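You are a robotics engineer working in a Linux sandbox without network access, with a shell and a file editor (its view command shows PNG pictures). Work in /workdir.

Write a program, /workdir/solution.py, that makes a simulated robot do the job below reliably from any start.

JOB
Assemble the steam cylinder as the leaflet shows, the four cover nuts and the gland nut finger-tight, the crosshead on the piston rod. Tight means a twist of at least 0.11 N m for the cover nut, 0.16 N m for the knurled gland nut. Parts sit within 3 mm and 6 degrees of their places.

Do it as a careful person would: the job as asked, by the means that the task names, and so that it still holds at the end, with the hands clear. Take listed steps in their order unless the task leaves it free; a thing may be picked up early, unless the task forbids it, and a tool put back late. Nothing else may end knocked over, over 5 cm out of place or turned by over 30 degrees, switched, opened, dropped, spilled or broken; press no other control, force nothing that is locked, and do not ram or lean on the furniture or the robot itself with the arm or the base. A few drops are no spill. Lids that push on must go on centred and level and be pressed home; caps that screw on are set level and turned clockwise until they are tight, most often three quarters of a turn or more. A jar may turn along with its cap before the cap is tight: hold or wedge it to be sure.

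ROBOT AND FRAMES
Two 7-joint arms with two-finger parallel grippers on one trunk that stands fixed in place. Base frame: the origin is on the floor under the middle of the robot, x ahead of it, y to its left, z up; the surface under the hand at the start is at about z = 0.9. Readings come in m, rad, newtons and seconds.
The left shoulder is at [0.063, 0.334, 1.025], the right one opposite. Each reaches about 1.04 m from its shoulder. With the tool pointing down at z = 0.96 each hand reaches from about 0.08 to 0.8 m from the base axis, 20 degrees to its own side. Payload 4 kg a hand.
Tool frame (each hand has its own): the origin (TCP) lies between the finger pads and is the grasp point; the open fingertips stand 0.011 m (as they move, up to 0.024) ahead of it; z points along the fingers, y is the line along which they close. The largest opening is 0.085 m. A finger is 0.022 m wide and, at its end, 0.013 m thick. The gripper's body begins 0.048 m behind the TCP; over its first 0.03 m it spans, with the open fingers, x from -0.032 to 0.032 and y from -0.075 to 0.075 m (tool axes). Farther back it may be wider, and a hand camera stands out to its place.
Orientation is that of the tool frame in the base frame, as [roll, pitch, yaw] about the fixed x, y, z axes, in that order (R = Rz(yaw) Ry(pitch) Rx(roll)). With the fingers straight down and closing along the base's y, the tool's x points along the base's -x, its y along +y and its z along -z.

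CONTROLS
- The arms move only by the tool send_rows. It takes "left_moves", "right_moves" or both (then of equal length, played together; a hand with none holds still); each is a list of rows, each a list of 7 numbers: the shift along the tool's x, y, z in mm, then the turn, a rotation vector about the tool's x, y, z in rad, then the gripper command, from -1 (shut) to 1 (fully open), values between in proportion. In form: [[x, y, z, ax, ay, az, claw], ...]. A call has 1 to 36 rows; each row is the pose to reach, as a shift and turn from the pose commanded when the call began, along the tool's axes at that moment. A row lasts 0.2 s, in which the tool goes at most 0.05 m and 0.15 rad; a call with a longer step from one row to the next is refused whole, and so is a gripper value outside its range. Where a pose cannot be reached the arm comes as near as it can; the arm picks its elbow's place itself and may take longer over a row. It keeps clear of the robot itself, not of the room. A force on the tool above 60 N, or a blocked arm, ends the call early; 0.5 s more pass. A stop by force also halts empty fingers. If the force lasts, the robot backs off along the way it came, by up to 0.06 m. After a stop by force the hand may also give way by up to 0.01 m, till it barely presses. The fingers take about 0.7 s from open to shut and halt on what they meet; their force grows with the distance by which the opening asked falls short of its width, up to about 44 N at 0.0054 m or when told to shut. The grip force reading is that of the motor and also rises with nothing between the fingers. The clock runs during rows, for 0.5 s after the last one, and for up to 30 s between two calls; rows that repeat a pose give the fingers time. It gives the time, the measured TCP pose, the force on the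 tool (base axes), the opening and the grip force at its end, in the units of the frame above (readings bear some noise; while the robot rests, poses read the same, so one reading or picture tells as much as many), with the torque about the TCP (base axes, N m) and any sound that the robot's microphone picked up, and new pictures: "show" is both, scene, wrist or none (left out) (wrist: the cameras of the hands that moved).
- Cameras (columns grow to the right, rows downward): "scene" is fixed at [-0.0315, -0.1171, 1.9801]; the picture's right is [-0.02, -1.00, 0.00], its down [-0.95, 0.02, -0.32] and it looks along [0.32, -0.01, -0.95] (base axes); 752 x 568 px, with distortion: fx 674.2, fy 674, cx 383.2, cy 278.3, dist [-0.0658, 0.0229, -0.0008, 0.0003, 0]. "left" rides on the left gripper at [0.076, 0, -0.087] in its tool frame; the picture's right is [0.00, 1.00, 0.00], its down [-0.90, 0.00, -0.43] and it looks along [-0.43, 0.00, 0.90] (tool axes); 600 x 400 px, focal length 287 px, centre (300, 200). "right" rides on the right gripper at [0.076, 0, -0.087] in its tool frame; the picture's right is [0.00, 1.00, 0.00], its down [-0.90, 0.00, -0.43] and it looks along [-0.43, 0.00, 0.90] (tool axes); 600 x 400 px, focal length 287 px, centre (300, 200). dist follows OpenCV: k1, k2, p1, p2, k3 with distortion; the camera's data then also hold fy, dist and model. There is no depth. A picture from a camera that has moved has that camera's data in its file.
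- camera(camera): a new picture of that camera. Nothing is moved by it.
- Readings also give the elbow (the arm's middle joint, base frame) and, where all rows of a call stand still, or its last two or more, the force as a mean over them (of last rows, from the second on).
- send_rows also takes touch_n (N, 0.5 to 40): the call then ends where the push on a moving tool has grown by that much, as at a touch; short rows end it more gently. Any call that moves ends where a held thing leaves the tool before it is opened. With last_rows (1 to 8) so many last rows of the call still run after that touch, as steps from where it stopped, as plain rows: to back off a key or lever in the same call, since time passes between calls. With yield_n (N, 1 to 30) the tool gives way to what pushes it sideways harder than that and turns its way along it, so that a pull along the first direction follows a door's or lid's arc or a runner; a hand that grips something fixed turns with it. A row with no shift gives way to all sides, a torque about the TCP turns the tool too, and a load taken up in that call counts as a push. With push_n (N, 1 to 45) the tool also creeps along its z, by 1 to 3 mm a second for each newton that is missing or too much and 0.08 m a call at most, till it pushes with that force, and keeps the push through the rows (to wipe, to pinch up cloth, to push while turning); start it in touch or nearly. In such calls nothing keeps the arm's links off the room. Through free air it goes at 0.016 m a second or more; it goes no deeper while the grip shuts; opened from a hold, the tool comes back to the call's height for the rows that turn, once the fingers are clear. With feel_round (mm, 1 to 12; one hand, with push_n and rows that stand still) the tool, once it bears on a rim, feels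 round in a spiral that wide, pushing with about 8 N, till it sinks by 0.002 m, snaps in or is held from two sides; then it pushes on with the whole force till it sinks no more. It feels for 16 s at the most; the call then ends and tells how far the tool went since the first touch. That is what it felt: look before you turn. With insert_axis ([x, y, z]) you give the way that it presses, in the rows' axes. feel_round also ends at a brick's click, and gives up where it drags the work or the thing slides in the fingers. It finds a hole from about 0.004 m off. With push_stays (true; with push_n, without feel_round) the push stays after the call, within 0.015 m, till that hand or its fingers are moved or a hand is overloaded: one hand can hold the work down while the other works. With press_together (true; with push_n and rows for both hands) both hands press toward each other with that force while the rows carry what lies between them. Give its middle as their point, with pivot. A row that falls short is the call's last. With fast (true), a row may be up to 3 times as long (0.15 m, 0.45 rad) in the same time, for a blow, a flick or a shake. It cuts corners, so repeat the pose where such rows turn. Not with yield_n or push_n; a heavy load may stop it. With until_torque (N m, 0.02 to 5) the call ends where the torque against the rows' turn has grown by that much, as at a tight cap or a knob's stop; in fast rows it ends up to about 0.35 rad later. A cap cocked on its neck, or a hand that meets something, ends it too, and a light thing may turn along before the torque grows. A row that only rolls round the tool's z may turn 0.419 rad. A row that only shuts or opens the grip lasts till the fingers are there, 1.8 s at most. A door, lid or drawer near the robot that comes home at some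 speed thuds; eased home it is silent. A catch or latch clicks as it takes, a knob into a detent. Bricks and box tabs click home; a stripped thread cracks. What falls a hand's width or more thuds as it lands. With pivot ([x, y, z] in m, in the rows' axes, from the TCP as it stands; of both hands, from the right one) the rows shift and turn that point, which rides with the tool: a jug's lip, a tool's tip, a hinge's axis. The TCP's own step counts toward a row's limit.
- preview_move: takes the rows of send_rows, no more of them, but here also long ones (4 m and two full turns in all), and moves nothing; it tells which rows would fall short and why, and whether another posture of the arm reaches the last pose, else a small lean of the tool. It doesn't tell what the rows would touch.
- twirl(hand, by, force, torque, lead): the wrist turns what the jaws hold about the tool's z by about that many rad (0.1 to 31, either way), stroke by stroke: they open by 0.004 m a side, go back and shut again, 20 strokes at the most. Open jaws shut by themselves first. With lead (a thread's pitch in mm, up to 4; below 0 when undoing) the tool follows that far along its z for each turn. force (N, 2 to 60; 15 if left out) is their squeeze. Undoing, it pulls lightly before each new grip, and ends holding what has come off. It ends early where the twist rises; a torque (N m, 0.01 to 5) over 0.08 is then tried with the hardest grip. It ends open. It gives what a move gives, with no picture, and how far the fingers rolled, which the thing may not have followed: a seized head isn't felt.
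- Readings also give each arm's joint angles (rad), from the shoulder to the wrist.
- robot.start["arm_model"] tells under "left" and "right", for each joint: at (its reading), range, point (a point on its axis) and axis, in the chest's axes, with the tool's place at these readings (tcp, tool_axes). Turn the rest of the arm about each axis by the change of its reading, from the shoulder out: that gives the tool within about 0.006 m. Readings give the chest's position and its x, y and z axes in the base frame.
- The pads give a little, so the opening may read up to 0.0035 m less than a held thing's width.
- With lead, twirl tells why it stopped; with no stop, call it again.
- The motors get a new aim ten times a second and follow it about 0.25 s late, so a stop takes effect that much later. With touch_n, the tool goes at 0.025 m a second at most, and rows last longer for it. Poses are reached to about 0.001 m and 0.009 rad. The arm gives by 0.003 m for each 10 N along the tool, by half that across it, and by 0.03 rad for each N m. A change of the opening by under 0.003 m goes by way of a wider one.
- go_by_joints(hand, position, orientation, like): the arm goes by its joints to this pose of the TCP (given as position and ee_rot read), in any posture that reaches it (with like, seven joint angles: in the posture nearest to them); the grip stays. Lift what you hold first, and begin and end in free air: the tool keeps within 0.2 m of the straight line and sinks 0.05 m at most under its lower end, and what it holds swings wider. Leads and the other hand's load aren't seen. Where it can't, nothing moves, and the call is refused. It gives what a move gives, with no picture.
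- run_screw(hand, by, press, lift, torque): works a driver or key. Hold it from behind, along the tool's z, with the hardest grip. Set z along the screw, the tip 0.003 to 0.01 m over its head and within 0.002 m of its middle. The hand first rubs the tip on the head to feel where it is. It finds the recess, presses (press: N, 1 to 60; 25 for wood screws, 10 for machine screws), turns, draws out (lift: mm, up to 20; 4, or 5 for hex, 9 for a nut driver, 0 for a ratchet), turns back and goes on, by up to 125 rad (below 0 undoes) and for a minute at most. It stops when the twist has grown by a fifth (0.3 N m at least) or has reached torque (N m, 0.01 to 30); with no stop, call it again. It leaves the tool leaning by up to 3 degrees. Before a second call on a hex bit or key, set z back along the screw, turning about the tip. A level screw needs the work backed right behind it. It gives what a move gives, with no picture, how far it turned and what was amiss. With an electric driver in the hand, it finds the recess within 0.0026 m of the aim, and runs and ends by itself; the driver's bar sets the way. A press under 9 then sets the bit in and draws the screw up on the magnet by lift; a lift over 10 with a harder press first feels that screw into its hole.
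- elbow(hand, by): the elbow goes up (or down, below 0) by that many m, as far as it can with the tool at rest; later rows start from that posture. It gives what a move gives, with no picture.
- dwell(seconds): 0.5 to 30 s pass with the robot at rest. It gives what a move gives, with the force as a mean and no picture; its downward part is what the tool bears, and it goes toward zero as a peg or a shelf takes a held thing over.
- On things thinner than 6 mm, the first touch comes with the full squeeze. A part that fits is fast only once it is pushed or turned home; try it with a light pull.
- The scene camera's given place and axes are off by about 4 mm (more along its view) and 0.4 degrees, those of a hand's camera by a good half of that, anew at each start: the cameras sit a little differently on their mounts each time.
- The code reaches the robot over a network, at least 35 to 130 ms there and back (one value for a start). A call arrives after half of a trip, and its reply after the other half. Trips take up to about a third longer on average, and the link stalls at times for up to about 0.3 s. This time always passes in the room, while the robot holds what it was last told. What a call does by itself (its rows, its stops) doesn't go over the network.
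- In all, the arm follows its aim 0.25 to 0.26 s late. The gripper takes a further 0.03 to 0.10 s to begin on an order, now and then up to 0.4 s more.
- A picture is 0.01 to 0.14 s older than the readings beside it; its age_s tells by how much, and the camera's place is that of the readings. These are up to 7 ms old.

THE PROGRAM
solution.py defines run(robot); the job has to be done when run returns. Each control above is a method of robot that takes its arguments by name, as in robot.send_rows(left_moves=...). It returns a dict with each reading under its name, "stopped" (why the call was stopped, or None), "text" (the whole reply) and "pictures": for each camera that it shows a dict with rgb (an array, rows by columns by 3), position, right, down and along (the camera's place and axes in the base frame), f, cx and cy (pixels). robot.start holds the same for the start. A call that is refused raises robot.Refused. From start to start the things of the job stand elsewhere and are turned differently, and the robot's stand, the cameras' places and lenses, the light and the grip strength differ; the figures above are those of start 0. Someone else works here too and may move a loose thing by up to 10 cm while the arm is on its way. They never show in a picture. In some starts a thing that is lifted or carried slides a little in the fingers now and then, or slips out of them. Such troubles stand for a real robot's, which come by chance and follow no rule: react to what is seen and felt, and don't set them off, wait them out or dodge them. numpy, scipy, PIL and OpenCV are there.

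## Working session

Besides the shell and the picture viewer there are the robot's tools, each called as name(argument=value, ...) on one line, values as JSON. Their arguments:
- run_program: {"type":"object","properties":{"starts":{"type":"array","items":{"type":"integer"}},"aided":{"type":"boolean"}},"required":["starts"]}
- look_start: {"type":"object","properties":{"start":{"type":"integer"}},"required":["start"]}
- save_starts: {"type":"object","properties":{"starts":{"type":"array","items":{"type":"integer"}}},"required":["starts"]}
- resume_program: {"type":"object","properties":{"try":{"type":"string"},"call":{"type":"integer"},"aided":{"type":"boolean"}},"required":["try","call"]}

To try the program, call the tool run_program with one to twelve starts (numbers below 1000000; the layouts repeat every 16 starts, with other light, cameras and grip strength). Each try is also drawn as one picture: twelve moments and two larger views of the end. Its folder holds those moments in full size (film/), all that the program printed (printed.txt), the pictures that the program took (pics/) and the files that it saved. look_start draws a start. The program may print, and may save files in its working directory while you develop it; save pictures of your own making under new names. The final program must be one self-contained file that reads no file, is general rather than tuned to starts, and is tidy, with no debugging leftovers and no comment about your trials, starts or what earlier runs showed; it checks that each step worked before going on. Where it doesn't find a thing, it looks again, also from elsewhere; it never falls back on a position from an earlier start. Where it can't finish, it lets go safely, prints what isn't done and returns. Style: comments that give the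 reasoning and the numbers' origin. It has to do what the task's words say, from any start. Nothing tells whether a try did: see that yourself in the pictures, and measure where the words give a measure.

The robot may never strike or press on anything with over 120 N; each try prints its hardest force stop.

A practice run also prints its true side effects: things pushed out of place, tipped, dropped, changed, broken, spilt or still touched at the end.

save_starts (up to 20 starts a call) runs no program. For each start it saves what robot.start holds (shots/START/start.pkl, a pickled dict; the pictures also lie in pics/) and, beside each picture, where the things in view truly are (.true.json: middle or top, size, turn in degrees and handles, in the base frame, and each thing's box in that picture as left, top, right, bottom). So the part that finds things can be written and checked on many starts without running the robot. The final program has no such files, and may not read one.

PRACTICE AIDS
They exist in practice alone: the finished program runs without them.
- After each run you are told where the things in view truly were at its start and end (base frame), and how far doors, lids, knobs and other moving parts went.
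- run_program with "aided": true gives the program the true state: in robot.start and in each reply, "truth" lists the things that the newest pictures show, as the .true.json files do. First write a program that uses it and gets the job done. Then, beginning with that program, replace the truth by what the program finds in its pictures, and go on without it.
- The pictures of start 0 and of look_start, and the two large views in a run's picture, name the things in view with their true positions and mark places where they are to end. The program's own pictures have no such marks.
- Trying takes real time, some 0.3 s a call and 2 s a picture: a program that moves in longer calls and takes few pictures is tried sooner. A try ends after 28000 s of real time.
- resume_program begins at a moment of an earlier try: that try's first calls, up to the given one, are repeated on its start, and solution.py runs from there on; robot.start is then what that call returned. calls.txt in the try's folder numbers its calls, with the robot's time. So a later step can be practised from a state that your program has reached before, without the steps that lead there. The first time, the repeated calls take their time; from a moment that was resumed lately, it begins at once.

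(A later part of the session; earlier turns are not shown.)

```bash
cd /workdir; cat src/g_job.py; cat dev/dbg.py
```

```text
# ------------------------------------------------------------------------------------ the job

# Heights above the bench, measured on the cylinder and by assembling it (m).
FLANGE, STUD_TOP, BORE_BOTTOM, ROD_TOP = 0.100, 0.127, 0.022, 0.167
COVER_SEAT, COVER_TOP, BOX_TOP = 0.098, 0.113, 0.143
NUT_START, GLAND_START, GLAND_SEAT, CROSSHEAD_SEAT = 0.122, 0.139, 0.132, 0.151
PITCH = 1.5 * MM


class Assembly(Station):
    """The steps of the leaflet. Each finds its part in the left hand and leaves the hand clear."""

    def seat(self, height, at=np.zeros(3), yaw=0.0):
        return self.cylinder.frame @ pose(at + height * Z, turn(yaw * Z))

    def check_grip(self):
        """See how the part sits in the left hand: it may have slid since it was taken."""
        arm = self.left
        arm.check_hold()
        view, shape = arm.look(), arm.held.shape
        axes = view.tool[:3, :3]
        seen = refine(Thing(shape, view.tool @ arm.held.frame), [view], self.bench, HELD, axes=axes)
        self.note("grip", seen, view)
        if seen.score < LIKELY:
            raise Trouble(f"the {shape.name} has shifted in the fingers")
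        held = np.linalg.inv(view.tool) @ seen.frame
        if np.pi - lean_of(held) > 6 * DEG:
            raise Trouble(f"the {shape.name} has tipped in the fingers")
        held = pointed(pose(held[:3, 3], held[:3, :3] if shape is GASKET or shape is COVER else arm.held.frame[:3, :3]), -Z)
        arm.held = Thing(shape, held)

    def note(self, *what):
        pass

    def bring(self, seats, gate):
        """Carry the held part to 15 mm above the height at which it first meets something, over the
        handiest of some equally good seats. Gives that seat."""
        arm = self.left

        def tools(seat):
            tool = seat @ np.linalg.inv(arm.held.frame)
            return [shifted(tool, (self.place(0, 0, gate + 0.015) - seat[:3, 3]) * Z), tool]

        for seat in sorted(seats, key=lambda seat: abs(arm.roll_of(tools(seat)[0]) - arm.roll_of(arm.aim))):
            if arm.reaches(tools(seat)).all() and arm.travel(tools(seat)[0]):
                self.check_grip()
                return seat
        raise Trouble(f"there is no clear way to the cylinder with the {arm.held.shape.name}")

    def slide_on(self, seat, gates, force, slack=1.5 * MM):
        """Lower the held part till its underside is at the seat. `gates` are the heights at which it
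        may catch on an edge: just above each the hand is set right, and on one it feels round."""
        arm, name = self.left, self.left.held.shape.name

        def gap():
            return carried(arm.tool, arm.held.frame[:3, 3])[2] - seat[2, 3]

        def tool(above, yaw=0.0):
            return shifted(seat, above * Z) @ spun(yaw) @ np.linalg.inv(arm.held.frame)

        try:
            heights = [self.place(0, 0, gate)[2] - seat[2, 3] for gate in gates]
            arm.line(tool(heights[0] + 4 * MM), step=5 * MM, touch_n=force)
            for gate, after in zip(heights, heights[1:] + [-6 * MM]):
                for yaw in np.array([0, 0, 1.2, -1.2]) * DEG:
                    arm.settle(tool(gate + 4 * MM, yaw), arm.held.frame[:3, 3])
                    depth = gap() - after - 4 * MM
                    if arm.touch(-depth * Z, force) and gap() > max(after + 5 * MM, slack):
                        arm.check_hold()
                        arm.feel_round(force + 2)
                        arm.touch(-max(gap() - after - 4 * MM, MM) * Z, force)
                    arm.check_hold()
                    self.note("slide", gate, gap())
                    if gap() < max(after + 6 * MM, slack):
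                        break
                else:
                    raise Trouble(f"the {name} sticks {gap() / MM:.0f} mm above its place")
        except Trouble:
            arm.withdraw(heights[0] + 0.015 - gap())
            raise

    def let_go(self, seat, rise):
        """Open, count the part as fitted, and lift the hand clear."""
        part = Thing(self.left.held.shape, seat)
        self.left.release()
        self.bench.things.append(part)
        self.fitted.append(part)
        self.left.withdraw(rise)
        return part

    def is_seated(self, part):
        """Whether two pictures from different sides show the part within 2 mm and 4 degrees of its seat."""
        views, bearing = [], np.arctan2(*(self.cylinder.middle - part.middle)[1::-1])
        for swing in (-0.8, 0.8, 2.4, -2.4):
            view = self.left.look_at(part.middle, bearing + swing, 0.22, 35 * DEG)
            views += [view] if view else []
            if len(views) >= 2:
                seen = refine(part, views, self.bench, LEANING)
                self.note("seated", seen, part)
                if (seen.score > LIKELY and length(seen.middle - part.middle) < 2 * MM
                        and lean_of(seen.frame) < 4 * DEG):
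                    return True
        return False

    def confirm(self, part):
        if not self.is_seated(part):
            raise Hopeless(f"the {part.shape.name} does not sit in its place")

    def fit_gasket(self):
        seat = self.bring([self.seat(FLANGE, yaw=quarter * np.pi / 2) for quarter in range(4)], STUD_TOP)
        # The fingertips reach below the gasket and must stop short of the flange, so it drops the rest.
        below = fingertip(self.left.width) - self.left.held.frame[2, 3]
        self.slide_on(shifted(seat, (max(below, 0) + 4 * MM) * Z), [STUD_TOP], 3, slack=3 * MM)
        self.confirm(self.let_go(seat, 0.04))

    def fit_piston(self):
        seat = self.bring([self.seat(BORE_BOTTOM, yaw=yaw) for yaw in np.arange(8) * np.pi / 4], STUD_TOP)
        self.slide_on(seat, [FLANGE], 8)
        self.let_go(seat, HOVER)

    def fit_cover(self):
        seat = self.bring([self.seat(COVER_SEAT, yaw=quarter * np.pi / 2) for quarter in range(4)], ROD_TOP)
        self.slide_on(seat, [ROD_TOP, STUD_TOP - 3 * MM], 8)
        self.confirm(self.let_go(seat, 0.06))

    def screw(self, start, sweep, pinch, turns, torque):
        """Turn the nut between the fingers clockwise, in strokes of `sweep` from the tool pose `start`,
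        until its twist reaches `torque`. False if that has not come after so many turns."""
        arm = self.left
        for stroke in range(int(np.ceil(turns * 2 * np.pi / sweep))):
            arm.grip(pinch.width - 2.5 * MM)
            free = arm.roll(sweep, PITCH * sweep / (2 * np.pi), until_torque=torque)
            self.note("stroke", stroke, free)
            arm.grip(pinch.width + 8 * MM)
            arm.unwind(start)
            if not free:
                for again in range(2):
                    arm.grip(0.0)
                    free = arm.roll(sweep / 2, step=0.1, until_torque=torque)
                    self.note("tight", stroke, free)
                    arm.grip(pinch.width + 8 * MM)
                    arm.unwind(start)
                if not free:
                    return True
        return False

    def fit_nut(self):
        """The nuts go on crosswise. The knuckles would meet the piston rod if the fingers closed
        toward it, so each stroke runs from 60 degrees before the tangent to 60 degrees past it."""
        arm = self.left
        stud = STUDS[[0, 2, 1, 3][sum(part.shape is NUT for part in self.fitted)]] * MM
        bearing, sweep = np.arctan2(stud[1], stud[0]), 120 * DEG
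        starts = [self.seat(COVER_TOP + 3 * MM + fingertip(0.017), stud, bearing + side + sweep / 2)
                  @ pose(rotation=FINGERS_DOWN) for side in (0, np.pi)]
        start = min(starts, key=lambda start: abs(arm.roll_of(start @ spun(sweep / 2))))
        seat = pose(self.place(*stud[:2], NUT_START), start[:3, :3] @ arm.held.frame[:3, :3])
        self.slide_on(self.bring([seat], STUD_TOP), [STUD_TOP], 3, slack=2.5 * MM)
        pinch = arm.pinch
        nut = self.let_go(shifted(seat, (COVER_TOP - NUT_START) * Z), 0.0)
        arm.settle(start)
        tight = self.screw(start, sweep, pinch, 9, 0.2)
        arm.withdraw(0.06)
        if not tight:
            raise Hopeless("a cover nut turns without coming tight")
        self.confirm(nut)

    def fit_packing(self):
        """A bush or ring is taken down the rod to the stuffing box, let fall in, and pressed flush."""
        arm = self.left
        seat = self.bring([self.seat(BOX_TOP, yaw=yaw) for yaw in np.arange(8) * np.pi / 4], ROD_TOP)
        self.slide_on(seat, [ROD_TOP], 3, slack=3 * MM)
        self.let_go(shifted(seat, -0.01 * Z), 0.012)
        arm.grip(0.017)             # just round the rod, over the ring's face
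        arm.touch(-0.018 * Z, 8)
        proud = arm.tool[2, 3] - fingertip(arm.width) - seat[2, 3]
        self.note("proud", proud)
        arm.withdraw(0.045)
        if proud > 3 * MM:
            raise Hopeless(f"the packing stands {proud / MM:.0f} mm out of the stuffing box")

    def fit_gland(self):
        arm, sweep = self.left, 280 * DEG
        start = arm.with_roll(self.seat(GLAND_START - 2 * MM + fingertip(0.045)) @ pose(rotation=FINGERS_DOWN),
                              -sweep / 2)
        seat = pose(self.place(0, 0, GLAND_START), start[:3, :3] @ arm.held.frame[:3, :3])
        self.slide_on(self.bring([seat], ROD_TOP), [ROD_TOP - 0.01], 4, slack=2.5 * MM)
        pinch = arm.pinch
        gland = self.let_go(shifted(seat, (GLAND_SEAT - GLAND_START) * Z), 0.0)
        arm.settle(start)
        tight = self.screw(start, sweep, pinch, 9, 0.28)
        arm.withdraw(0.05)
        if not tight:
            raise Hopeless("the gland nut turns without coming tight")
        self.confirm(gland)

    def fit_crosshead(self):
        """The leaflet shows it with its pin hole toward the cylinder's port face."""
        seat = self.bring([self.seat(CROSSHEAD_SEAT, yaw=yaw) for yaw in (np.pi / 2, -np.pi / 2)], ROD_TOP)
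        self.slide_on(seat, [ROD_TOP], 6)
        self.left.touch(-5 * MM * Z, 12)
        self.confirm(self.let_go(seat, 0.05))

    def clear_surroundings(self):
        """Once the cover is on, the hand no longer fits beside the cylinder: move such parts first."""
        covered = Bench()
        for _ in range(12):
            covered.things = self.bench.things + [Thing(COVER, self.seat(COVER_SEAT))]
            for part in sorted(self.loose(), key=lambda part: -length(part.middle - self.cylinder.middle)):
                if part.shape is not COVER and length((part.middle - self.cylinder.middle)[:2]) < 0.16:
                    grasp = best_grasp([self.left], part, covered, only_square=True)
                    if grasp is None or grasp.cost > 5:
                        self.shift_out(part, self.clumsy)
                        break
            else:
                return

    def attempt(self, shape, step):
        """Fetch the part, if any, and do the step; what goes wrong is cleared up and tried again."""
        trouble = None
        for tries in range(8):
            self.clumsy = tries >= 2
            try:
                if trouble:
                    self.recover(trouble)
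                if shape:
                    self.fetch(shape, self.clumsy)
                    self.check_grip()
                return step()
            except Trouble as new:
                trouble = new
                print(f"trying again: {trouble}")
        raise Hopeless(str(trouble))

    def finish(self):
        """Set down what is held and take both hands away."""
        for arm in self.arms:
            try:
                if arm.held and arm.holds():
                    self.set_down(arm)
                arm.park()
            except (Trouble, Hopeless) as trouble:
                print(f"while clearing away: {trouble}")


def run(robot):
    job = Assembly(robot)
    steps = ([("gasket", GASKET, job.fit_gasket), ("piston", PISTON, job.fit_piston),
              ("room round the cylinder", None, job.clear_surroundings), ("back cover", COVER, job.fit_cover)]
             + [(f"cover nut {number}", NUT, job.fit_nut) for number in (1, 2, 3, 4)]
             + [("neck bush", BUSH, job.fit_packing)]
             + [(f"packing ring {number}", RING, job.fit_packing) for number in (1, 2)]
             + [("gland nut", GLAND, job.fit_gland), ("crosshead", CROSSHEAD, job.fit_crosshead)])
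    try:
        job.survey()
        while steps:
            job.attempt(*steps[0][1:])
            print(f"done: {steps.pop(0)[0]}")
    except (Trouble, Hopeless, robot.Refused) as trouble:
        print(f"giving up: {trouble}. Not done: {', '.join(step[0] for step in steps)}")
    job.finish()


# ================= development only
import pickle, time, traceback, resource
_print = print
def print(*a):
    _print(f"[{RB.last['time']:.0f}]", *a, flush=True)
np.set_printoptions(precision=1, suppress=True, linewidth=250)
TN = {'piston with rod':PISTON,'copper gasket':GASKET,'back cover':COVER,'neck bush':BUSH,'packing ring':RING,'crosshead':CROSSHEAD,'cover nut':NUT,'knurled gland nut':GLAND}
LOG = None
def log(*a):
    LOG.write(f"[{RB.last['time']:.0f}] " + ' '.join(f'{x:.2f}' if isinstance(x, float) else str(x) for x in a) + '\n'); LOG.flush()
class Rb:
    def __init__(s, robot):
        s.r, s.start, s.Refused, s.last, s.truth, s.n, s.pic = robot, robot.start, robot.Refused, robot.start, [], 0, 0
    def __getattr__(s, n):
        def f(**k):
            r = getattr(s.r, n)(**k); s.n += 1
            if n == 'camera':
                s.truth = r.get('truth') or []; s.pic += 1
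            else:
                s.last = r
                if r['stopped'] or n != 'send_rows':
                    h = 'left' if 'left_moves' in k or k.get('hand') == 'left' else 'right'
                    log('   call', s.n, n, h, {a: b for a, b in k.items() if not a.endswith('moves') and n == 'send_rows'}, (r['stopped'] or '')[:110], 'F', np.array(r[h + '_force']))
            return r
        return f
def truth_of(thing):
    T = [t for t in RB.truth if TN.get(t['name']) is thing.shape]
    if not T: return 'truth -'
    t = min(T, key=lambda t: length(thing.middle - t['centre']))
    return f"true-est {(t['centre'] - thing.middle) / MM} tilt {t['tilt']} dyaw {wrapped(t['yaw'] - yaw_of(thing.frame) / DEG, thing.shape.period / DEG) if thing.shape.period else 0:.0f} z {t['foot_top_z'][0]}"
def wrap(cls, name, after=None, before=None):
    old = getattr(cls, name)
    def new(self, *a, **k):
        if before: before(self, *a, **k)
        r = old(self, *a, **k)
        if after: after(self, r, *a, **k)
        return r
    setattr(cls, name, new)
def rel(job, thing): return f"{thing.shape.name.split()[-1]}{((thing.middle - job.cylinder.frame[:3, 3]) / MM).round().astype(int).tolist()}{'T%.0f' % (lean_of(thing.frame) / DEG) if lean_of(thing.frame) > .05 else ''} {thing.score:.2f}"
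def note(job, what, *a):
    arm = job.left
    if what == 'grip':
        seen, view = a; h = np.linalg.inv(view.tool) @ seen.frame
        log('grip', seen.shape.name, float(seen.score), 'pic', RB.pic, 'd', (h - arm.held.frame)[:3, 3] / MM, 'turn', turn_between(pose(rotation=arm.held.frame[:3, :3].T), pose(rotation=h[:3, :3].T)) / -DEG, truth_of(seen), 'w', arm.width / MM)
    elif what == 'seated':
        seen, part = a; log('seated', part.shape.name, float(seen.score), (seen.middle - part.middle) / MM, float(lean_of(seen.frame) / DEG), truth_of(part))
    elif what == 'slide': log('slide gate', a[0] / MM, 'gap', a[1] / MM, 'F', arm.force)
    elif what == 'proud': log('proud', a[0] / MM)
    else: log(what, *a, 'tq', float(arm.torque[2]), 'F', arm.force, 'w', arm.width / MM, 'g', RB.last['left_grip_force'], 'roll', float(arm.roll_of(arm.tool)))
Assembly.note = note
wrap(Station, 'sight', lambda j, r, arm, p: log('sight', rel(j, p), 'pic', RB.pic, 'moved', r / MM, truth_of(p)))
wrap(Station, 'take_stock', lambda j, r, *a: log('stock', ' '.join(rel(j, p) for p in j.loose()), 'missing', [s.name for s in PARTS if j.missing(s)]))
wrap(Station, 'find_fixtures', lambda j, r: log('fixtures', j.cylinder.score, j.leaflet.score, 'pics', RB.pic))
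wrap(Station, 'survey', lambda j, r: log('survey', j.cylinder.frame[:3, 3] / MM, yaw_of(j.cylinder.frame) / DEG, rel(j, j.leaflet), [rel(j, t) for t in j.bench.things if t.shape is BOARD], 'cpu', time.process_time(), 'MB', resource.getrusage(0).ru_maxrss // 1024))
wrap(Station, 'take', lambda j, r, p, g: log('took', r, g.arm.width / MM), lambda j, p, g: log('take', rel(j, p), g.arm.side, 'cost', float(g.cost), 'lean', float(180 - lean_of(g.tool) / DEG), 'cpu', time.process_time()))
wrap(Station, 'set_down', lambda j, r, arm: log('set down', rel(j, r)))
wrap(Station, 'drag', None, lambda j, p: log('drag', rel(j, p)))
_trouble = Trouble.__init__
def _t(s, m, place=None):
    _trouble(s, m, place); log('TROUBLE', m, 'pic', RB.pic, 'call', RB.n)
Trouble.__init__ = _t
_run = run
def run(robot):
    global RB, LOG
    RB, LOG = Rb(robot), open('log.txt', 'w')
    try:
        _run(RB)
    finally:
        log('end cpu', time.process_time(), 'MB', resource.getrusage(0).ru_maxrss // 1024, 'pics', RB.pic, 'calls', RB.n)
```

```bash
cd /workdir; cat src/f_station.py
```

```text
# ------------------------------------------------------------- finding and moving loose parts

# Large parts come first: once they are known, their holes cannot be taken for rings.
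PARTS = {GASKET: 1, COVER: 1, PISTON: 1, GLAND: 1, CROSSHEAD: 1, RING: 2, BUSH: 1, NUT: 4}
# Between them these views show all sides of the cylinder and the bench to both sides of it.
# Each is aimed at x, y from the cylinder, facing an azimuth, at a slant (degrees), from a distance.
TOURS = {"left": [(-0.08, -0.08, 0, 25, 0.32), (-0.05, 0.22, 45, 25, 0.32), (0.12, 0.25, 90, 5, 0.3),
                  (0, 0, 90, 25, 0.32), (0.03, 0, 180, 25, 0.32), (0.14, -0.02, 250, 15, 0.32),
                  (0, 0, 270, 35, 0.33), (-0.1, -0.15, 290, 25, 0.3)],
         "right": [(-0.1, -0.25, 0, 25, 0.3), (-0.1, -0.48, -45, 25, 0.3), (-0.1, -0.42, -90, 5, 0.3),
                   (-0.1, -0.4, 180, 15, 0.3), (-0.1, -0.3, 90, 35, 0.32)]}
WORK_AREA = np.array([0.03, -0.07, 0]), (0.23, 0.55)    # its middle, from the cylinder, and half its size
# Leeways, as for refine. One view hardly tells height, so that stays with what the part rests on.
PROPPED = np.array([5 * MM, 5 * MM, 0.2 * MM, 0.05, 0.05, 0.2])
# In the tool's axes: the pads fix a held part's turn about x; what slides goes down the fingers.
HELD = np.array([0.3 * MM, 1 * MM, 3 * MM, 0.005, 0.03, 0.05])


class Station:
    """What is known of the bench, and the means to take parts from it and to set them down."""

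    def __init__(self, robot):
        self.bench = Bench()
        self.left, self.right = self.arms = [Arm(robot, side, self.bench) for side in ("left", "right")]
        self.cylinder = None
        self.fitted = []            # the parts that are on the cylinder

    def loose(self, shape=None):
        return [thing for thing in self.bench.things
                if thing.shape in PARTS and thing not in self.fitted and shape in (None, thing.shape)]

    def missing(self, shape):
        return PARTS[shape] - sum(thing.shape is shape for thing in self.bench.things)

    def use(self, arm):
        """Only one arm is over the bench at a time."""
        (self.right if arm is self.left else self.left).park()
        return arm

    def go(self, arm, goal):
        if not arm.travel(goal):
            raise Trouble(f"there is no clear way for the {arm.side} arm")

    # ---- looking

    def survey(self):
        self.find_fixtures()
        views = []
        for arm in self.arms:
            own = self.tour(arm)
            if not calibrate(own, self.bench):
                own += self.tour(arm, shift=0.04)
                if not calibrate(own, self.bench):
                    raise Trouble(f"the {arm.side} camera's views of the bench do not agree")
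            if arm is self.left:    # the hand that does the fitting is the one to measure the cylinder
                self.cylinder.frame = self.steadied(self.cylinder, own)
            views += own
        self.leaflet.frame = self.steadied(self.leaflet, views)
        # The board is of the same wood as the bench, so that only some of its edges show.
        find(BOARD, 1, self.place(-0.1, -0.24), (0.1, 0.1), views, self.bench, least=0.33)
        self.take_stock(views, self.place(*WORK_AREA[0]), WORK_AREA[1])

    def place(self, x, y, z=0.0):
        return carried(self.cylinder.frame, np.array([x, y, z]))

    def steadied(self, thing, views):
        """A fixture's pose, measured anew now that the cameras are calibrated."""
        self.bench.things.remove(thing)
        seen = fit_near(thing.shape, self.bench.ground(thing.middle[None])[0], 0.012, views, self.bench)
        self.bench.things.append(thing)
        if seen.score < LIKELY:
            raise Trouble(f"the {thing.shape.name} does not look as it should")
        return seen.frame

    def find_fixtures(self):
        """Look from high up, where nothing can be hit, till cylinder and leaflet are seen.
        The cameras are not yet calibrated, which lowers the scores."""
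        for arm in self.arms[::-1]:
            arm.unfold()
        views = []
        for x, y, yaw in ((0.27, 0.25, 0.15), (0.3, 0.2, 0.7), (0.36, 0.3, 0.3), (0.27, 0.3, 1.2)):
            for arm in self.arms:
                arm.travel(pose((x, arm.sign * y, HIGH), turn(arm.sign * yaw * Z) @ FINGERS_DOWN))
                views.append(arm.look())
            self.bench.things = []
            cylinder = find(CYLINDER, 1, np.array([0.45, 0.1, 0]), (0.2, 0.3), views, self.bench, least=0.42)
            if cylinder:            # the leaflet stands to its right, the vice to its left
                self.cylinder = cylinder[0]
                leaflet = find(LEAFLET, 1, self.place(0.1, -0.36), (0.12, 0.12), views, self.bench, least=0.42)
                if leaflet:
                    self.leaflet = leaflet[0]
                    self.bench.things.append(Thing(VICE, self.cylinder.frame))
                    return
            self.bench.things = []
        raise Trouble("the cylinder and its leaflet are not to be seen")

    def tour(self, arm, shift=0.0):
        """Pictures of this arm's side of the bench; a `shift` gives other viewpoints."""
        self.use(arm)
        views = [arm.look_at(self.place(x + shift, y + shift), azimuth * DEG + 10 * shift, distance, slant * DEG)
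                 for x, y, azimuth, slant, distance in TOURS[arm.side]]
        return [view for view in views if view]

    def take_stock(self, views, middle, half):
        """Forget the loose parts within `half` (x, y) of a place, and look there for all that are missing."""
        for part in self.loose():
            if (np.abs(part.middle - middle)[:2] < half).all():
                self.bench.things.remove(part)
        for shape in PARTS:
            count = self.missing(shape) + (self.missing(BUSH) if shape is RING else 0)
            if count > 0 and shape is not BUSH:
                for part in find(shape, count, middle, half, views, self.bench):
                    under = shifted(pose(part.frame[:3, 3]), -STAND.height * Z)
                    if shape is GASKET and abs(under[2, 3] - self.bench.height) < 2 * MM:
                        self.bench.things.append(Thing(STAND, under))

    def look_round(self, place):
        """Find anew what lies near a place: a part may be moved by 0.1 m, or roll as far."""
        arm = self.use(self.left if place[1] > -0.1 else self.right)
        place = place * (1, 1, 0) + self.bench.height * Z
        views = [arm.look_at(place, azimuth, 0.33, 20 * DEG) for azimuth in np.arange(4) * np.pi / 2]
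        self.take_stock([view for view in views if view], place, (0.14, 0.14))

    def locate(self, shape):
        """The loose part of this kind that lies nearest to the cylinder."""
        for shift in (0.0, 0.04, -0.04):
            if not self.loose(shape):
                print(f"looking over the whole bench for a {shape.name}")
                views = self.tour(self.left, shift) + self.tour(self.right, shift)
                self.take_stock(views, self.place(*WORK_AREA[0]), np.add(WORK_AREA[1], abs(shift)))
        if not self.loose(shape):
            raise Hopeless(f"no {shape.name} is to be seen")
        return min(self.loose(shape), key=lambda part: length(part.middle - self.cylinder.middle))

    def sight(self, arm, part):
        """Look at a part that the hand is over and note where it is. Gives how far it has moved."""
        views, before = [arm.look()], Thing(part.shape, part.frame)
        seen = refine(part, views, self.bench, RESTING if is_upright(part) else PROPPED)
        if seen.score < CERTAIN and is_upright(part):
            self.bench.things.remove(part)
            places = part.frame[:3, 3] + lattice(spread(0.015, 1.5 * MM), spread(0.015, 1.5 * MM), 0)
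            other = fit(part.shape, upright(part.shape, min(10 * DEG, 6 * MM / part.shape.reach)),
                        places, views, self.bench, RESTING)
            self.bench.things.append(part)
            seen = other if other.score > seen.score + 0.05 else seen
        if seen.score < LIKELY:
            raise Trouble(f"the {part.shape.name} is not where it was", part.middle)
        part.frame, part.score = seen.frame, seen.score
        if not part.shape.period:   # a round part has no turn of its own
            part.frame = pointed(pose(seen.frame[:3, 3], before.frame[:3, :3]), seen.frame[:3, 2])
        return length(carried(part.frame, part.shape.skin) - carried(before.frame, part.shape.skin)).max()

    # ---- handling

    def take(self, part, grasp):
        """Take the part and lift it. False if it turns out to lie so differently that the grasp
        has to be planned anew."""
        arm, pinch = self.use(grasp.arm), grasp.pinch
        grip = np.linalg.inv(part.frame) @ grasp.tool       # the grasp follows the part as it is seen
        arm.opening = pinch.opening
        self.go(arm, backed(grasp.tool, HOVER))
        if self.sight(arm, part) > 4 * MM:
            return False
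        try:
            if not arm.line(backed(part.frame @ grip, 0.014), step=5 * MM, touch_n=6):
                raise Trouble(f"the hand met something on its way to the {part.shape.name}", part.middle)
            if self.sight(arm, part) > 4 * MM:
                return False
            tool = part.frame @ grip
            arm.line(backed(tool, 0.012))
            # Heights read up to 1.5 mm wrong, so go 2 mm deeper unless the fingertips touch.
            if arm.touch(tool[:3, 2] * 0.014, 4):
                if within(tool, arm.tool[:3, 3])[2] < -3 * MM:
                    raise Trouble(f"the fingers could not get round the {part.shape.name}", part.middle)
                arm.line(backed(arm.aim, 1.2 * MM))
            arm.grip(0.0)
            # The pads give by up to 3.5 mm; a nut may be held across its flats or its corners.
            if not -3.5 * MM < arm.width - pinch.width < (2 * MM if grasp.square else 5 * MM):
                width = arm.width
                arm.grip(pinch.opening)
                raise Trouble(f"the fingers shut to {width / MM:.0f} mm on the {part.shape.name}", part.middle)
            # Closing has centred the part between the pads; along them it stays where it was.
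            off = within(arm.tool, carried(tool, 0.02 * Z)) - 0.02 * Z
            arm.held = Thing(part.shape, shifted(np.linalg.inv(grip), off * (1, 0, 1)))
            arm.pinch, arm.held_width, arm.source = pinch, arm.width, part
            self.bench.things.remove(part)
        finally:
            arm.withdraw(HOVER - max(0, -within(part.frame @ grip, arm.aim[:3, 3])[2]))
        arm.check_hold()
        return True

    def spots(self, arm):
        """Clear, level places for the held part in front of the cylinder and the leaflet, the best first."""
        shape = arm.held.shape
        if shape.reach > 0.05 and is_upright(arm.source):
            yield arm.source.frame[:3, 3]       # a large part is best put back where it was
        places = self.bench.ground(self.place(-0.12, -0.1) + lattice(spread(0.04, 0.01), spread(0.45, 0.01), 0))
        rim = heading(np.arange(24) * 15 * DEG)
        room = np.zeros(len(places))
        for radius in np.arange(0.005, shape.half[0] + 0.04, 0.005):
            rims = places[:, None] + radius * rim
            clear = (self.bench.distance(rims + 2.5 * MM * Z) > 2 * MM).all(1)
            level = np.abs(self.bench.ground(rims.reshape(-1, 3)).reshape(rims.shape) - rims)[..., 2].max(1) < MM
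            room[clear & (level | (radius > shape.half[0] + 0.01)) & (room > radius - 0.006)] = radius
        fine = (room > shape.half[0] + 0.005) & (length((places - self.cylinder.middle)[:, :2]) > 0.135)
        worth = np.where(fine, room - 0.05 * np.abs(places[:, 1] - 0.03), -1)
        while worth.max() > -1:
            place = places[worth.argmax()]
            worth[length(places - place) < 0.025] = -1
            yield place

    def set_down(self, arm):
        """Stand the held part where the left hand can take it squarely; as near upright as the hand can turn it."""
        held, opening = arm.held, arm.pinch.opening
        cloud = hand_points(opening, arm.held_width)
        for place in self.spots(arm):
            tools = [pose(place) @ spun(yaw) @ np.linalg.inv(held.frame) for yaw in np.arange(24) * 15 * DEG]
            for tool in sorted(tools, key=lambda tool: abs(arm.roll_of(tool) - arm.roll_of(arm.aim))):
                lean = np.pi - lean_of(tool)
                if lean > STEEPEST - DEG:
                    tool = pointed(tool, unit(tool[:3, 2] * (1, 1, 0)) * np.sin(STEEPEST - DEG)
                                   - Z * np.cos(STEEPEST - DEG))
                lowest = carried(tool, np.vstack([cloud[:, :3], carried(held.frame, held.shape.skin)]))[:, 2].min()
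                tool = shifted(tool, (place - carried(tool, held.middle)) * (1, 1, 0) + (place[2] - lowest) * Z)
                part = landed(Thing(held.shape, tool @ held.frame), place[2])
                raised = shifted(tool, 0.025 * Z)
                if not (workable(arm, [tool, raised]).all()
                        and side_room(shifted(tool, 2 * MM * Z), cloud, self.bench, []) > MM):
                    continue
                regrasp = best_grasp([self.left], part, self.bench, only_square=True)
                if (regrasp and regrasp.cost < 3 or not is_upright(part)) and arm.travel(raised):
                    arm.check_hold()
                    arm.touch(-0.028 * Z, 4 + 60 * held.shape.reach)
                    arm.release()
                    self.bench.things.append(part)
                    arm.withdraw(HOVER)
                    return part
        raise Hopeless(f"there is no free place to set the {held.shape.name} down")

    def drag(self, part):
        """Press lightly on a part that lies too close to something, and draw it into the open."""
        plan = best_drag(self.arms, part, self.bench)
        if plan is None:
            raise Trouble(f"the {part.shape.name} lies where the fingers cannot get at it", part.middle)
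        arm, tool, way = plan
        before = part.middle
        self.use(arm).opening = 0.0
        self.go(arm, backed(tool, HOVER))
        if arm.line(backed(tool, 0.008), step=5 * MM, touch_n=6) and arm.touch(tool[:3, 2] * 0.014, 3):
            arm.rub(way, 5)
        arm.withdraw(HOVER)
        self.look_round(before)

    def shift_out(self, part, clumsy=False):
        """Bring a part that cannot be taken squarely to a better place, or at least nearer to that.
        After `clumsy` tries a hemmed-in part is dragged, even if there seems to be a grasp."""
        grasp = best_grasp(self.arms, part, self.bench)
        if grasp is None or (grasp.cost > 16 - 5 * clumsy and part.shape.height < 0.02):
            self.drag(part)
        elif self.take(part, grasp):
            self.set_down(grasp.arm)

    def fetch(self, shape, clumsy=False):
        """End with a part of this kind held squarely in the left hand."""
        for _ in range(8):
            part = self.locate(shape)
            grasp = best_grasp([self.left], part, self.bench, only_square=True)
            if grasp is None or grasp.cost > 7.5:
                self.shift_out(part, clumsy)
            elif self.take(part, grasp):
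                return
        raise Trouble(f"the {shape.name} would not come to lie where it can be taken", part.middle)

    def recover(self, trouble):
        """After a step has failed: empty the hands, and look again where things may have changed."""
        place = trouble.place
        for arm in self.arms:
            if arm.held and arm.holds():
                self.set_down(arm)
            elif arm.held:
                arm.release()
                place = arm.tool[:3, 3]
        if place is not None:
            self.look_round(place)
```

```bash
cd /workdir; cat src/a_head.py src/e_grasp.py
```

```text
"""Assemble the steam cylinder in the order of its leaflet.

Gasket, piston, back cover, four cover nuts, neck bush, two packing rings, gland nut, crosshead.

Everything is found with the hand cameras, by fitting the edges of a model of each thing to the
pictures. The left hand does the fitting; the right hand passes it what lies beyond its reach.
Units are m, rad, N and N m, save in the models, which are written in mm. A pose is a 4 x 4 matrix.
"""
import functools
import itertools

import cv2
import numpy as np
from scipy.optimize import least_squares
from scipy.spatial.transform import Rotation

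MM = 0.001
DEG = np.pi / 180
X, Y, Z = np.eye(3)
FINGERS_DOWN = np.diag([-1.0, 1.0, -1.0])
BENCH_HEIGHT = 0.9      # from the brief; the cameras are calibrated against it


class Trouble(Exception):
    """A step did not work out; the message says what was seen or felt. `place` is where
    things may no longer lie as believed."""

    def __init__(self, message, place=None):
        super().__init__(message)
        self.place = place


class Hopeless(Exception):
    """Trying again would not help."""


# ---------------------------------------------------------------------------------- geometry

def turn(vector):
    return cv2.Rodrigues(np.asarray(vector, float))[0]


def turn_between(before, after):
    """The rotation vector, in the axes of `before`, that takes one pose to the other."""
    return Rotation.from_matrix(before[:3, :3].T @ after[:3, :3]).as_rotvec()


def pose(position=(0, 0, 0), rotation=np.eye(3)):
    matrix = np.eye(4)
    matrix[:3, :3], matrix[:3, 3] = rotation, position
    return matrix


def spun(angle):
    return pose(rotation=turn(angle * Z))


def shifted(frame, shift):
    return pose(frame[:3, 3] + shift, frame[:3, :3])


def backed(frame, distance):
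    """The tool's pose, drawn back along its fingers."""
    return frame @ pose(-distance * Z)


def carried(frame, points):
    return points @ frame[:3, :3].T + frame[:3, 3]


def within(frame, points):
    return (points - frame[:3, 3]) @ frame[:3, :3]


def length(vectors):
    return np.sqrt(np.einsum("...i,...i", vectors, vectors))


def unit(vectors):
    return vectors / np.maximum(length(vectors), 1e-12)[..., None]


def heading(angle):
    return np.stack([np.cos(angle), np.sin(angle), np.zeros_like(angle)], -1)


def wrapped(angle, period=2 * np.pi):
    return (angle + period / 2) % period - period / 2


def yaw_of(frame):
    return np.arctan2(frame[1, 0], frame[0, 0])


def lean_of(frame):
    """The angle between a frame's z and straight up."""
    return np.arccos(np.clip(frame[2, 2], -1, 1))


def pointed(frame, direction):
    """The frame, turned by the shortest way until its z lies along `direction`."""
    axis = np.cross(frame[:3, 2], direction)
    angle = np.arctan2(length(axis), frame[:3, 2] @ direction)
    return pose(frame[:3, 3], turn(unit(axis) * angle) @ frame[:3, :3])


def lattice(xs, ys, zs):
    return np.stack(np.meshgrid(xs, ys, zs, indexing="ij"), -1).reshape(-1, 3)


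def spread(half, step):
    """Evenly spaced values from -half to half, at most `step` apart."""
    return np.linspace(-half, half, int(np.ceil(2 * half / step - 1e-6)) + 1)


# ------------------------------------------------------------------------------------- grasps

HOVER = 0.07            # the hand looks at a part from this far back before it takes it
STEEPEST = 52 * DEG     # the most that the fingers are leaned
CROSSING = 0.25         # how far a hand goes past the robot's middle, well short of the parked arm


class Pinch:
    """Two faces `width` apart by which a part can be held. Their middle is `height` above its
    underside and `radius` off its axis, toward one of the `bearings` along which the fingers close.
    The fingertips reach `bite` past it. Given in mm and degrees."""

    def __init__(self, height, width, bite, bearings, radius=0, steady=True):
        self.height, self.width, self.bite, self.radius = np.array([height, width, bite, radius]) * MM
        self.bearings = np.array(bearings) * DEG
        self.steady = steady                    # good enough to fit the part with
        self.opening = self.width + 9 * MM      # on the way in


AROUND = range(0, 180, 15)
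PINCHES = {
    # The gasket is wider than the hand opens: it is taken across its band, between two holes.
    GASKET: [Pinch(1, 32.7, 6, [quarter + off for quarter in range(0, 360, 90) for off in (0, -15, 15)], 45.65)],
    PISTON: [Pinch(112, 14, 18, AROUND)],       # by the rod
    COVER: [Pinch(32, 34, 9, AROUND)],          # by the stuffing box
    NUT: [Pinch(4, 17, 2.7, (0, 60, 120)), Pinch(4, 19.6, 2.7, AROUND, steady=False)],
    BUSH: [Pinch(4, 24, 2.7, AROUND)],
    RING: [Pinch(4, 24, 2.7, AROUND)],
    GLAND: [Pinch(7.5, 45, 3, AROUND)],
    CROSSHEAD: [Pinch(38, 22, 10, [90]), Pinch(38, 44, 10, [0])],
}


class Grasp:
    """A tool pose at which an arm takes a part. A `square` one leaves the part level and well
    inside the left hand, ready to be fitted; any other only serves to move it somewhere better."""

    def __init__(self, arm, pinch, tool, square, cost):
        self.arm, self.pinch, self.tool, self.square, self.cost = arm, pinch, tool, square, cost


def is_upright(part):
    return lean_of(part.frame) < 3 * DEG


def landed(part, height):
    """How a part comes to rest on level ground: it falls flat unless it is nearly on its side."""
    frame = pointed(part.frame, Z) if lean_of(part.frame) < 45 * DEG else part.frame
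    middle = part.middle * (1, 1, 0) + (height + part.shape.depth(frame[:3, :3])) * Z
    return Thing(part.shape, pose(middle - frame[:3, :3] @ part.shape.middle, frame[:3, :3]))


def workable(arm, tools):
    """Whether the arm can be at each pose and also hover behind it."""
    tools = np.asarray(tools)
    return (arm.reaches(tools) & arm.reaches(backed(tools, HOVER))
            & (arm.sign * tools[..., 1, 3] > -CROSSING) & (tools[..., 2, 2] < -np.cos(STEEPEST)))


def attitudes(arm, part):
    """The plain grasp along each bearing, and the same with the hand pitched about that line."""
    pitches = [0] if part.shape in (GASKET, COVER) else np.arange(-135, 136, 7.5) * DEG
    for pinch in PINCHES[part.shape]:
        for bearing, flip, pitch in itertools.product(pinch.bearings, (-1, 1), pitches):
            contact = part.frame @ pose(
                pinch.radius * heading(bearing) + pinch.height * Z,
                turn((bearing + flip * np.pi / 2) * Z) @ FINGERS_DOWN @ turn(pitch * Y))
            tool, steep = backed(contact, fingertip(pinch.width) - pinch.bite), np.pi - lean_of(contact)
            if steep < STEEPEST and workable(arm, tool):
                square = arm.side == "left" and is_upright(part) and abs(pitch) < DEG and pinch.steady
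                swing = abs(arm.roll_of(tool) - arm.roll_of(arm.aim))
                yield Grasp(arm, pinch, tool, square,
                            (abs(pitch) + steep / 2) / (15 * DEG) + 0.15 * swing + 2 * (not pinch.steady))


def variants(plain):
    """The grasp with the part off the middle of the pads, or less deep between them."""
    least_bite = 0.5 * MM if plain.pinch.radius else plain.pinch.bite - 4 * MM     # the gasket is thin
    for slide, shallow in itertools.product(np.array([0, -3, 3, -6, 6]) * MM,
                                            np.linspace(0, plain.pinch.bite - least_bite, 4)):
        square = plain.square and abs(slide) < 5 * MM and (shallow < 2 * MM or plain.pinch.radius > 0)
        yield Grasp(plain.arm, plain.pinch, plain.tool @ pose((slide, 0, -shallow)), square,
                    plain.cost + (abs(slide) / 3 + shallow) / MM + 6 * (not square))


def side_room(tool, cloud, bench, but):
    """How far, 4, 2 or 1 mm, the hand may be off sideways on its way in to a pose; else 0."""
    for room in (4 * MM, 2 * MM, MM):
        if all(bench.clearance([shifted(backed(tool, back), room * side) for side in (X, -X, Y, -Y)],
                               cloud, but).min() > 0.3 * MM for back in (0, 0.008, 0.02, 0.04, HOVER)):
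            return room
    return 0


def best_grasp(arms, part, bench, only_square=False):
    """The cheapest grasp with room for the hand, open and shut, and with the part in view; or None.
    A unit of cost is 15 degrees of pitch, 3 mm off the pads' middle or 1 mm less depth."""
    best = None
    for plain in sorted((plain for arm in arms for plain in attitudes(arm, part)
                         if plain.square or not only_square), key=lambda plain: plain.cost):
        cloud = hand_points(plain.pinch.opening, plain.pinch.width)
        options = [grasp for grasp in variants(plain) if (grasp.square or not only_square)
                   and (best is None or grasp.cost < best.cost)]
        if not options or bench.clearance([backed(plain.tool, 4 * MM)], cloud, [part])[0] < -6 * MM:
            continue
        eye = carried(backed(plain.tool, HOVER), CAMERA_PLACE)
        hidden = bench.hides(carried(part.frame, part.shape.skin[::11]), eye, [part]).mean()
        for grasp in sorted(options, key=lambda grasp: grasp.cost):
            grasp.cost += 8 * hidden
            if (best is None or grasp.cost < best.cost) and workable(grasp.arm, grasp.tool) and bench.clearance(
                    [grasp.tool], cloud, [part])[0] > 0.7 * MM:
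                room = side_room(grasp.tool, cloud, bench, [part])
                grasp.cost += 8 * MM / room - 2 if room else np.inf
                if grasp.cost < (best.cost if best else np.inf):
                    best = grasp
    return best


def best_drag(arms, part, bench):
    """For a part that the fingers cannot get round: an arm, a pose with an edge of its shut
    fingertips on top of the part, and the 30 mm shift that draws the part most into the open."""
    top, cloud = carried(part.frame, part.shape.height * Z), hand_points(0.0)
    body = carried(part.frame, part.shape.skin) + 3 * MM * Z
    room = lattice(spread(0.04, 0.01), spread(0.04, 0.01), (0.004, 0.1)) + part.middle * (1, 1, 0)
    ways = [way for way in 0.03 * heading(np.arange(16) * np.pi / 8)
            if min(bench.distance(body + way * share, [part]).min() for share in (0.2, 0.6, 1)) > MM]
    for way in sorted(ways, key=lambda way: np.mean(bench.distance(room + way + bench.height * Z, [part]) < 0)):
        fall = (bench.ground((top + way)[None], [part])[0, 2] + part.shape.height - top[2]) * Z
        bearing = np.arctan2(way[1], way[0])
        for swing, lean, flip, arm in itertools.product(
                np.array([0, 20, -20, 40, -40, 60, -60, 90, -90]) * DEG, np.array([25, 35, 15, 45]) * DEG,
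                (0, np.pi), arms):
            rotation = turn((bearing + swing) * Z) @ turn(lean * Y) @ turn(flip * Z) @ FINGERS_DOWN
            tool = pose(top - rotation @ (-11 * MM * np.cos(flip), 0, fingertip(0.0)), rotation)
            ends = [tool, shifted(tool, way + fall)]
            if workable(arm, ends).all() and all(side_room(end, cloud, bench, [part]) for end in ends):
                return arm, tool, way
    return None
```

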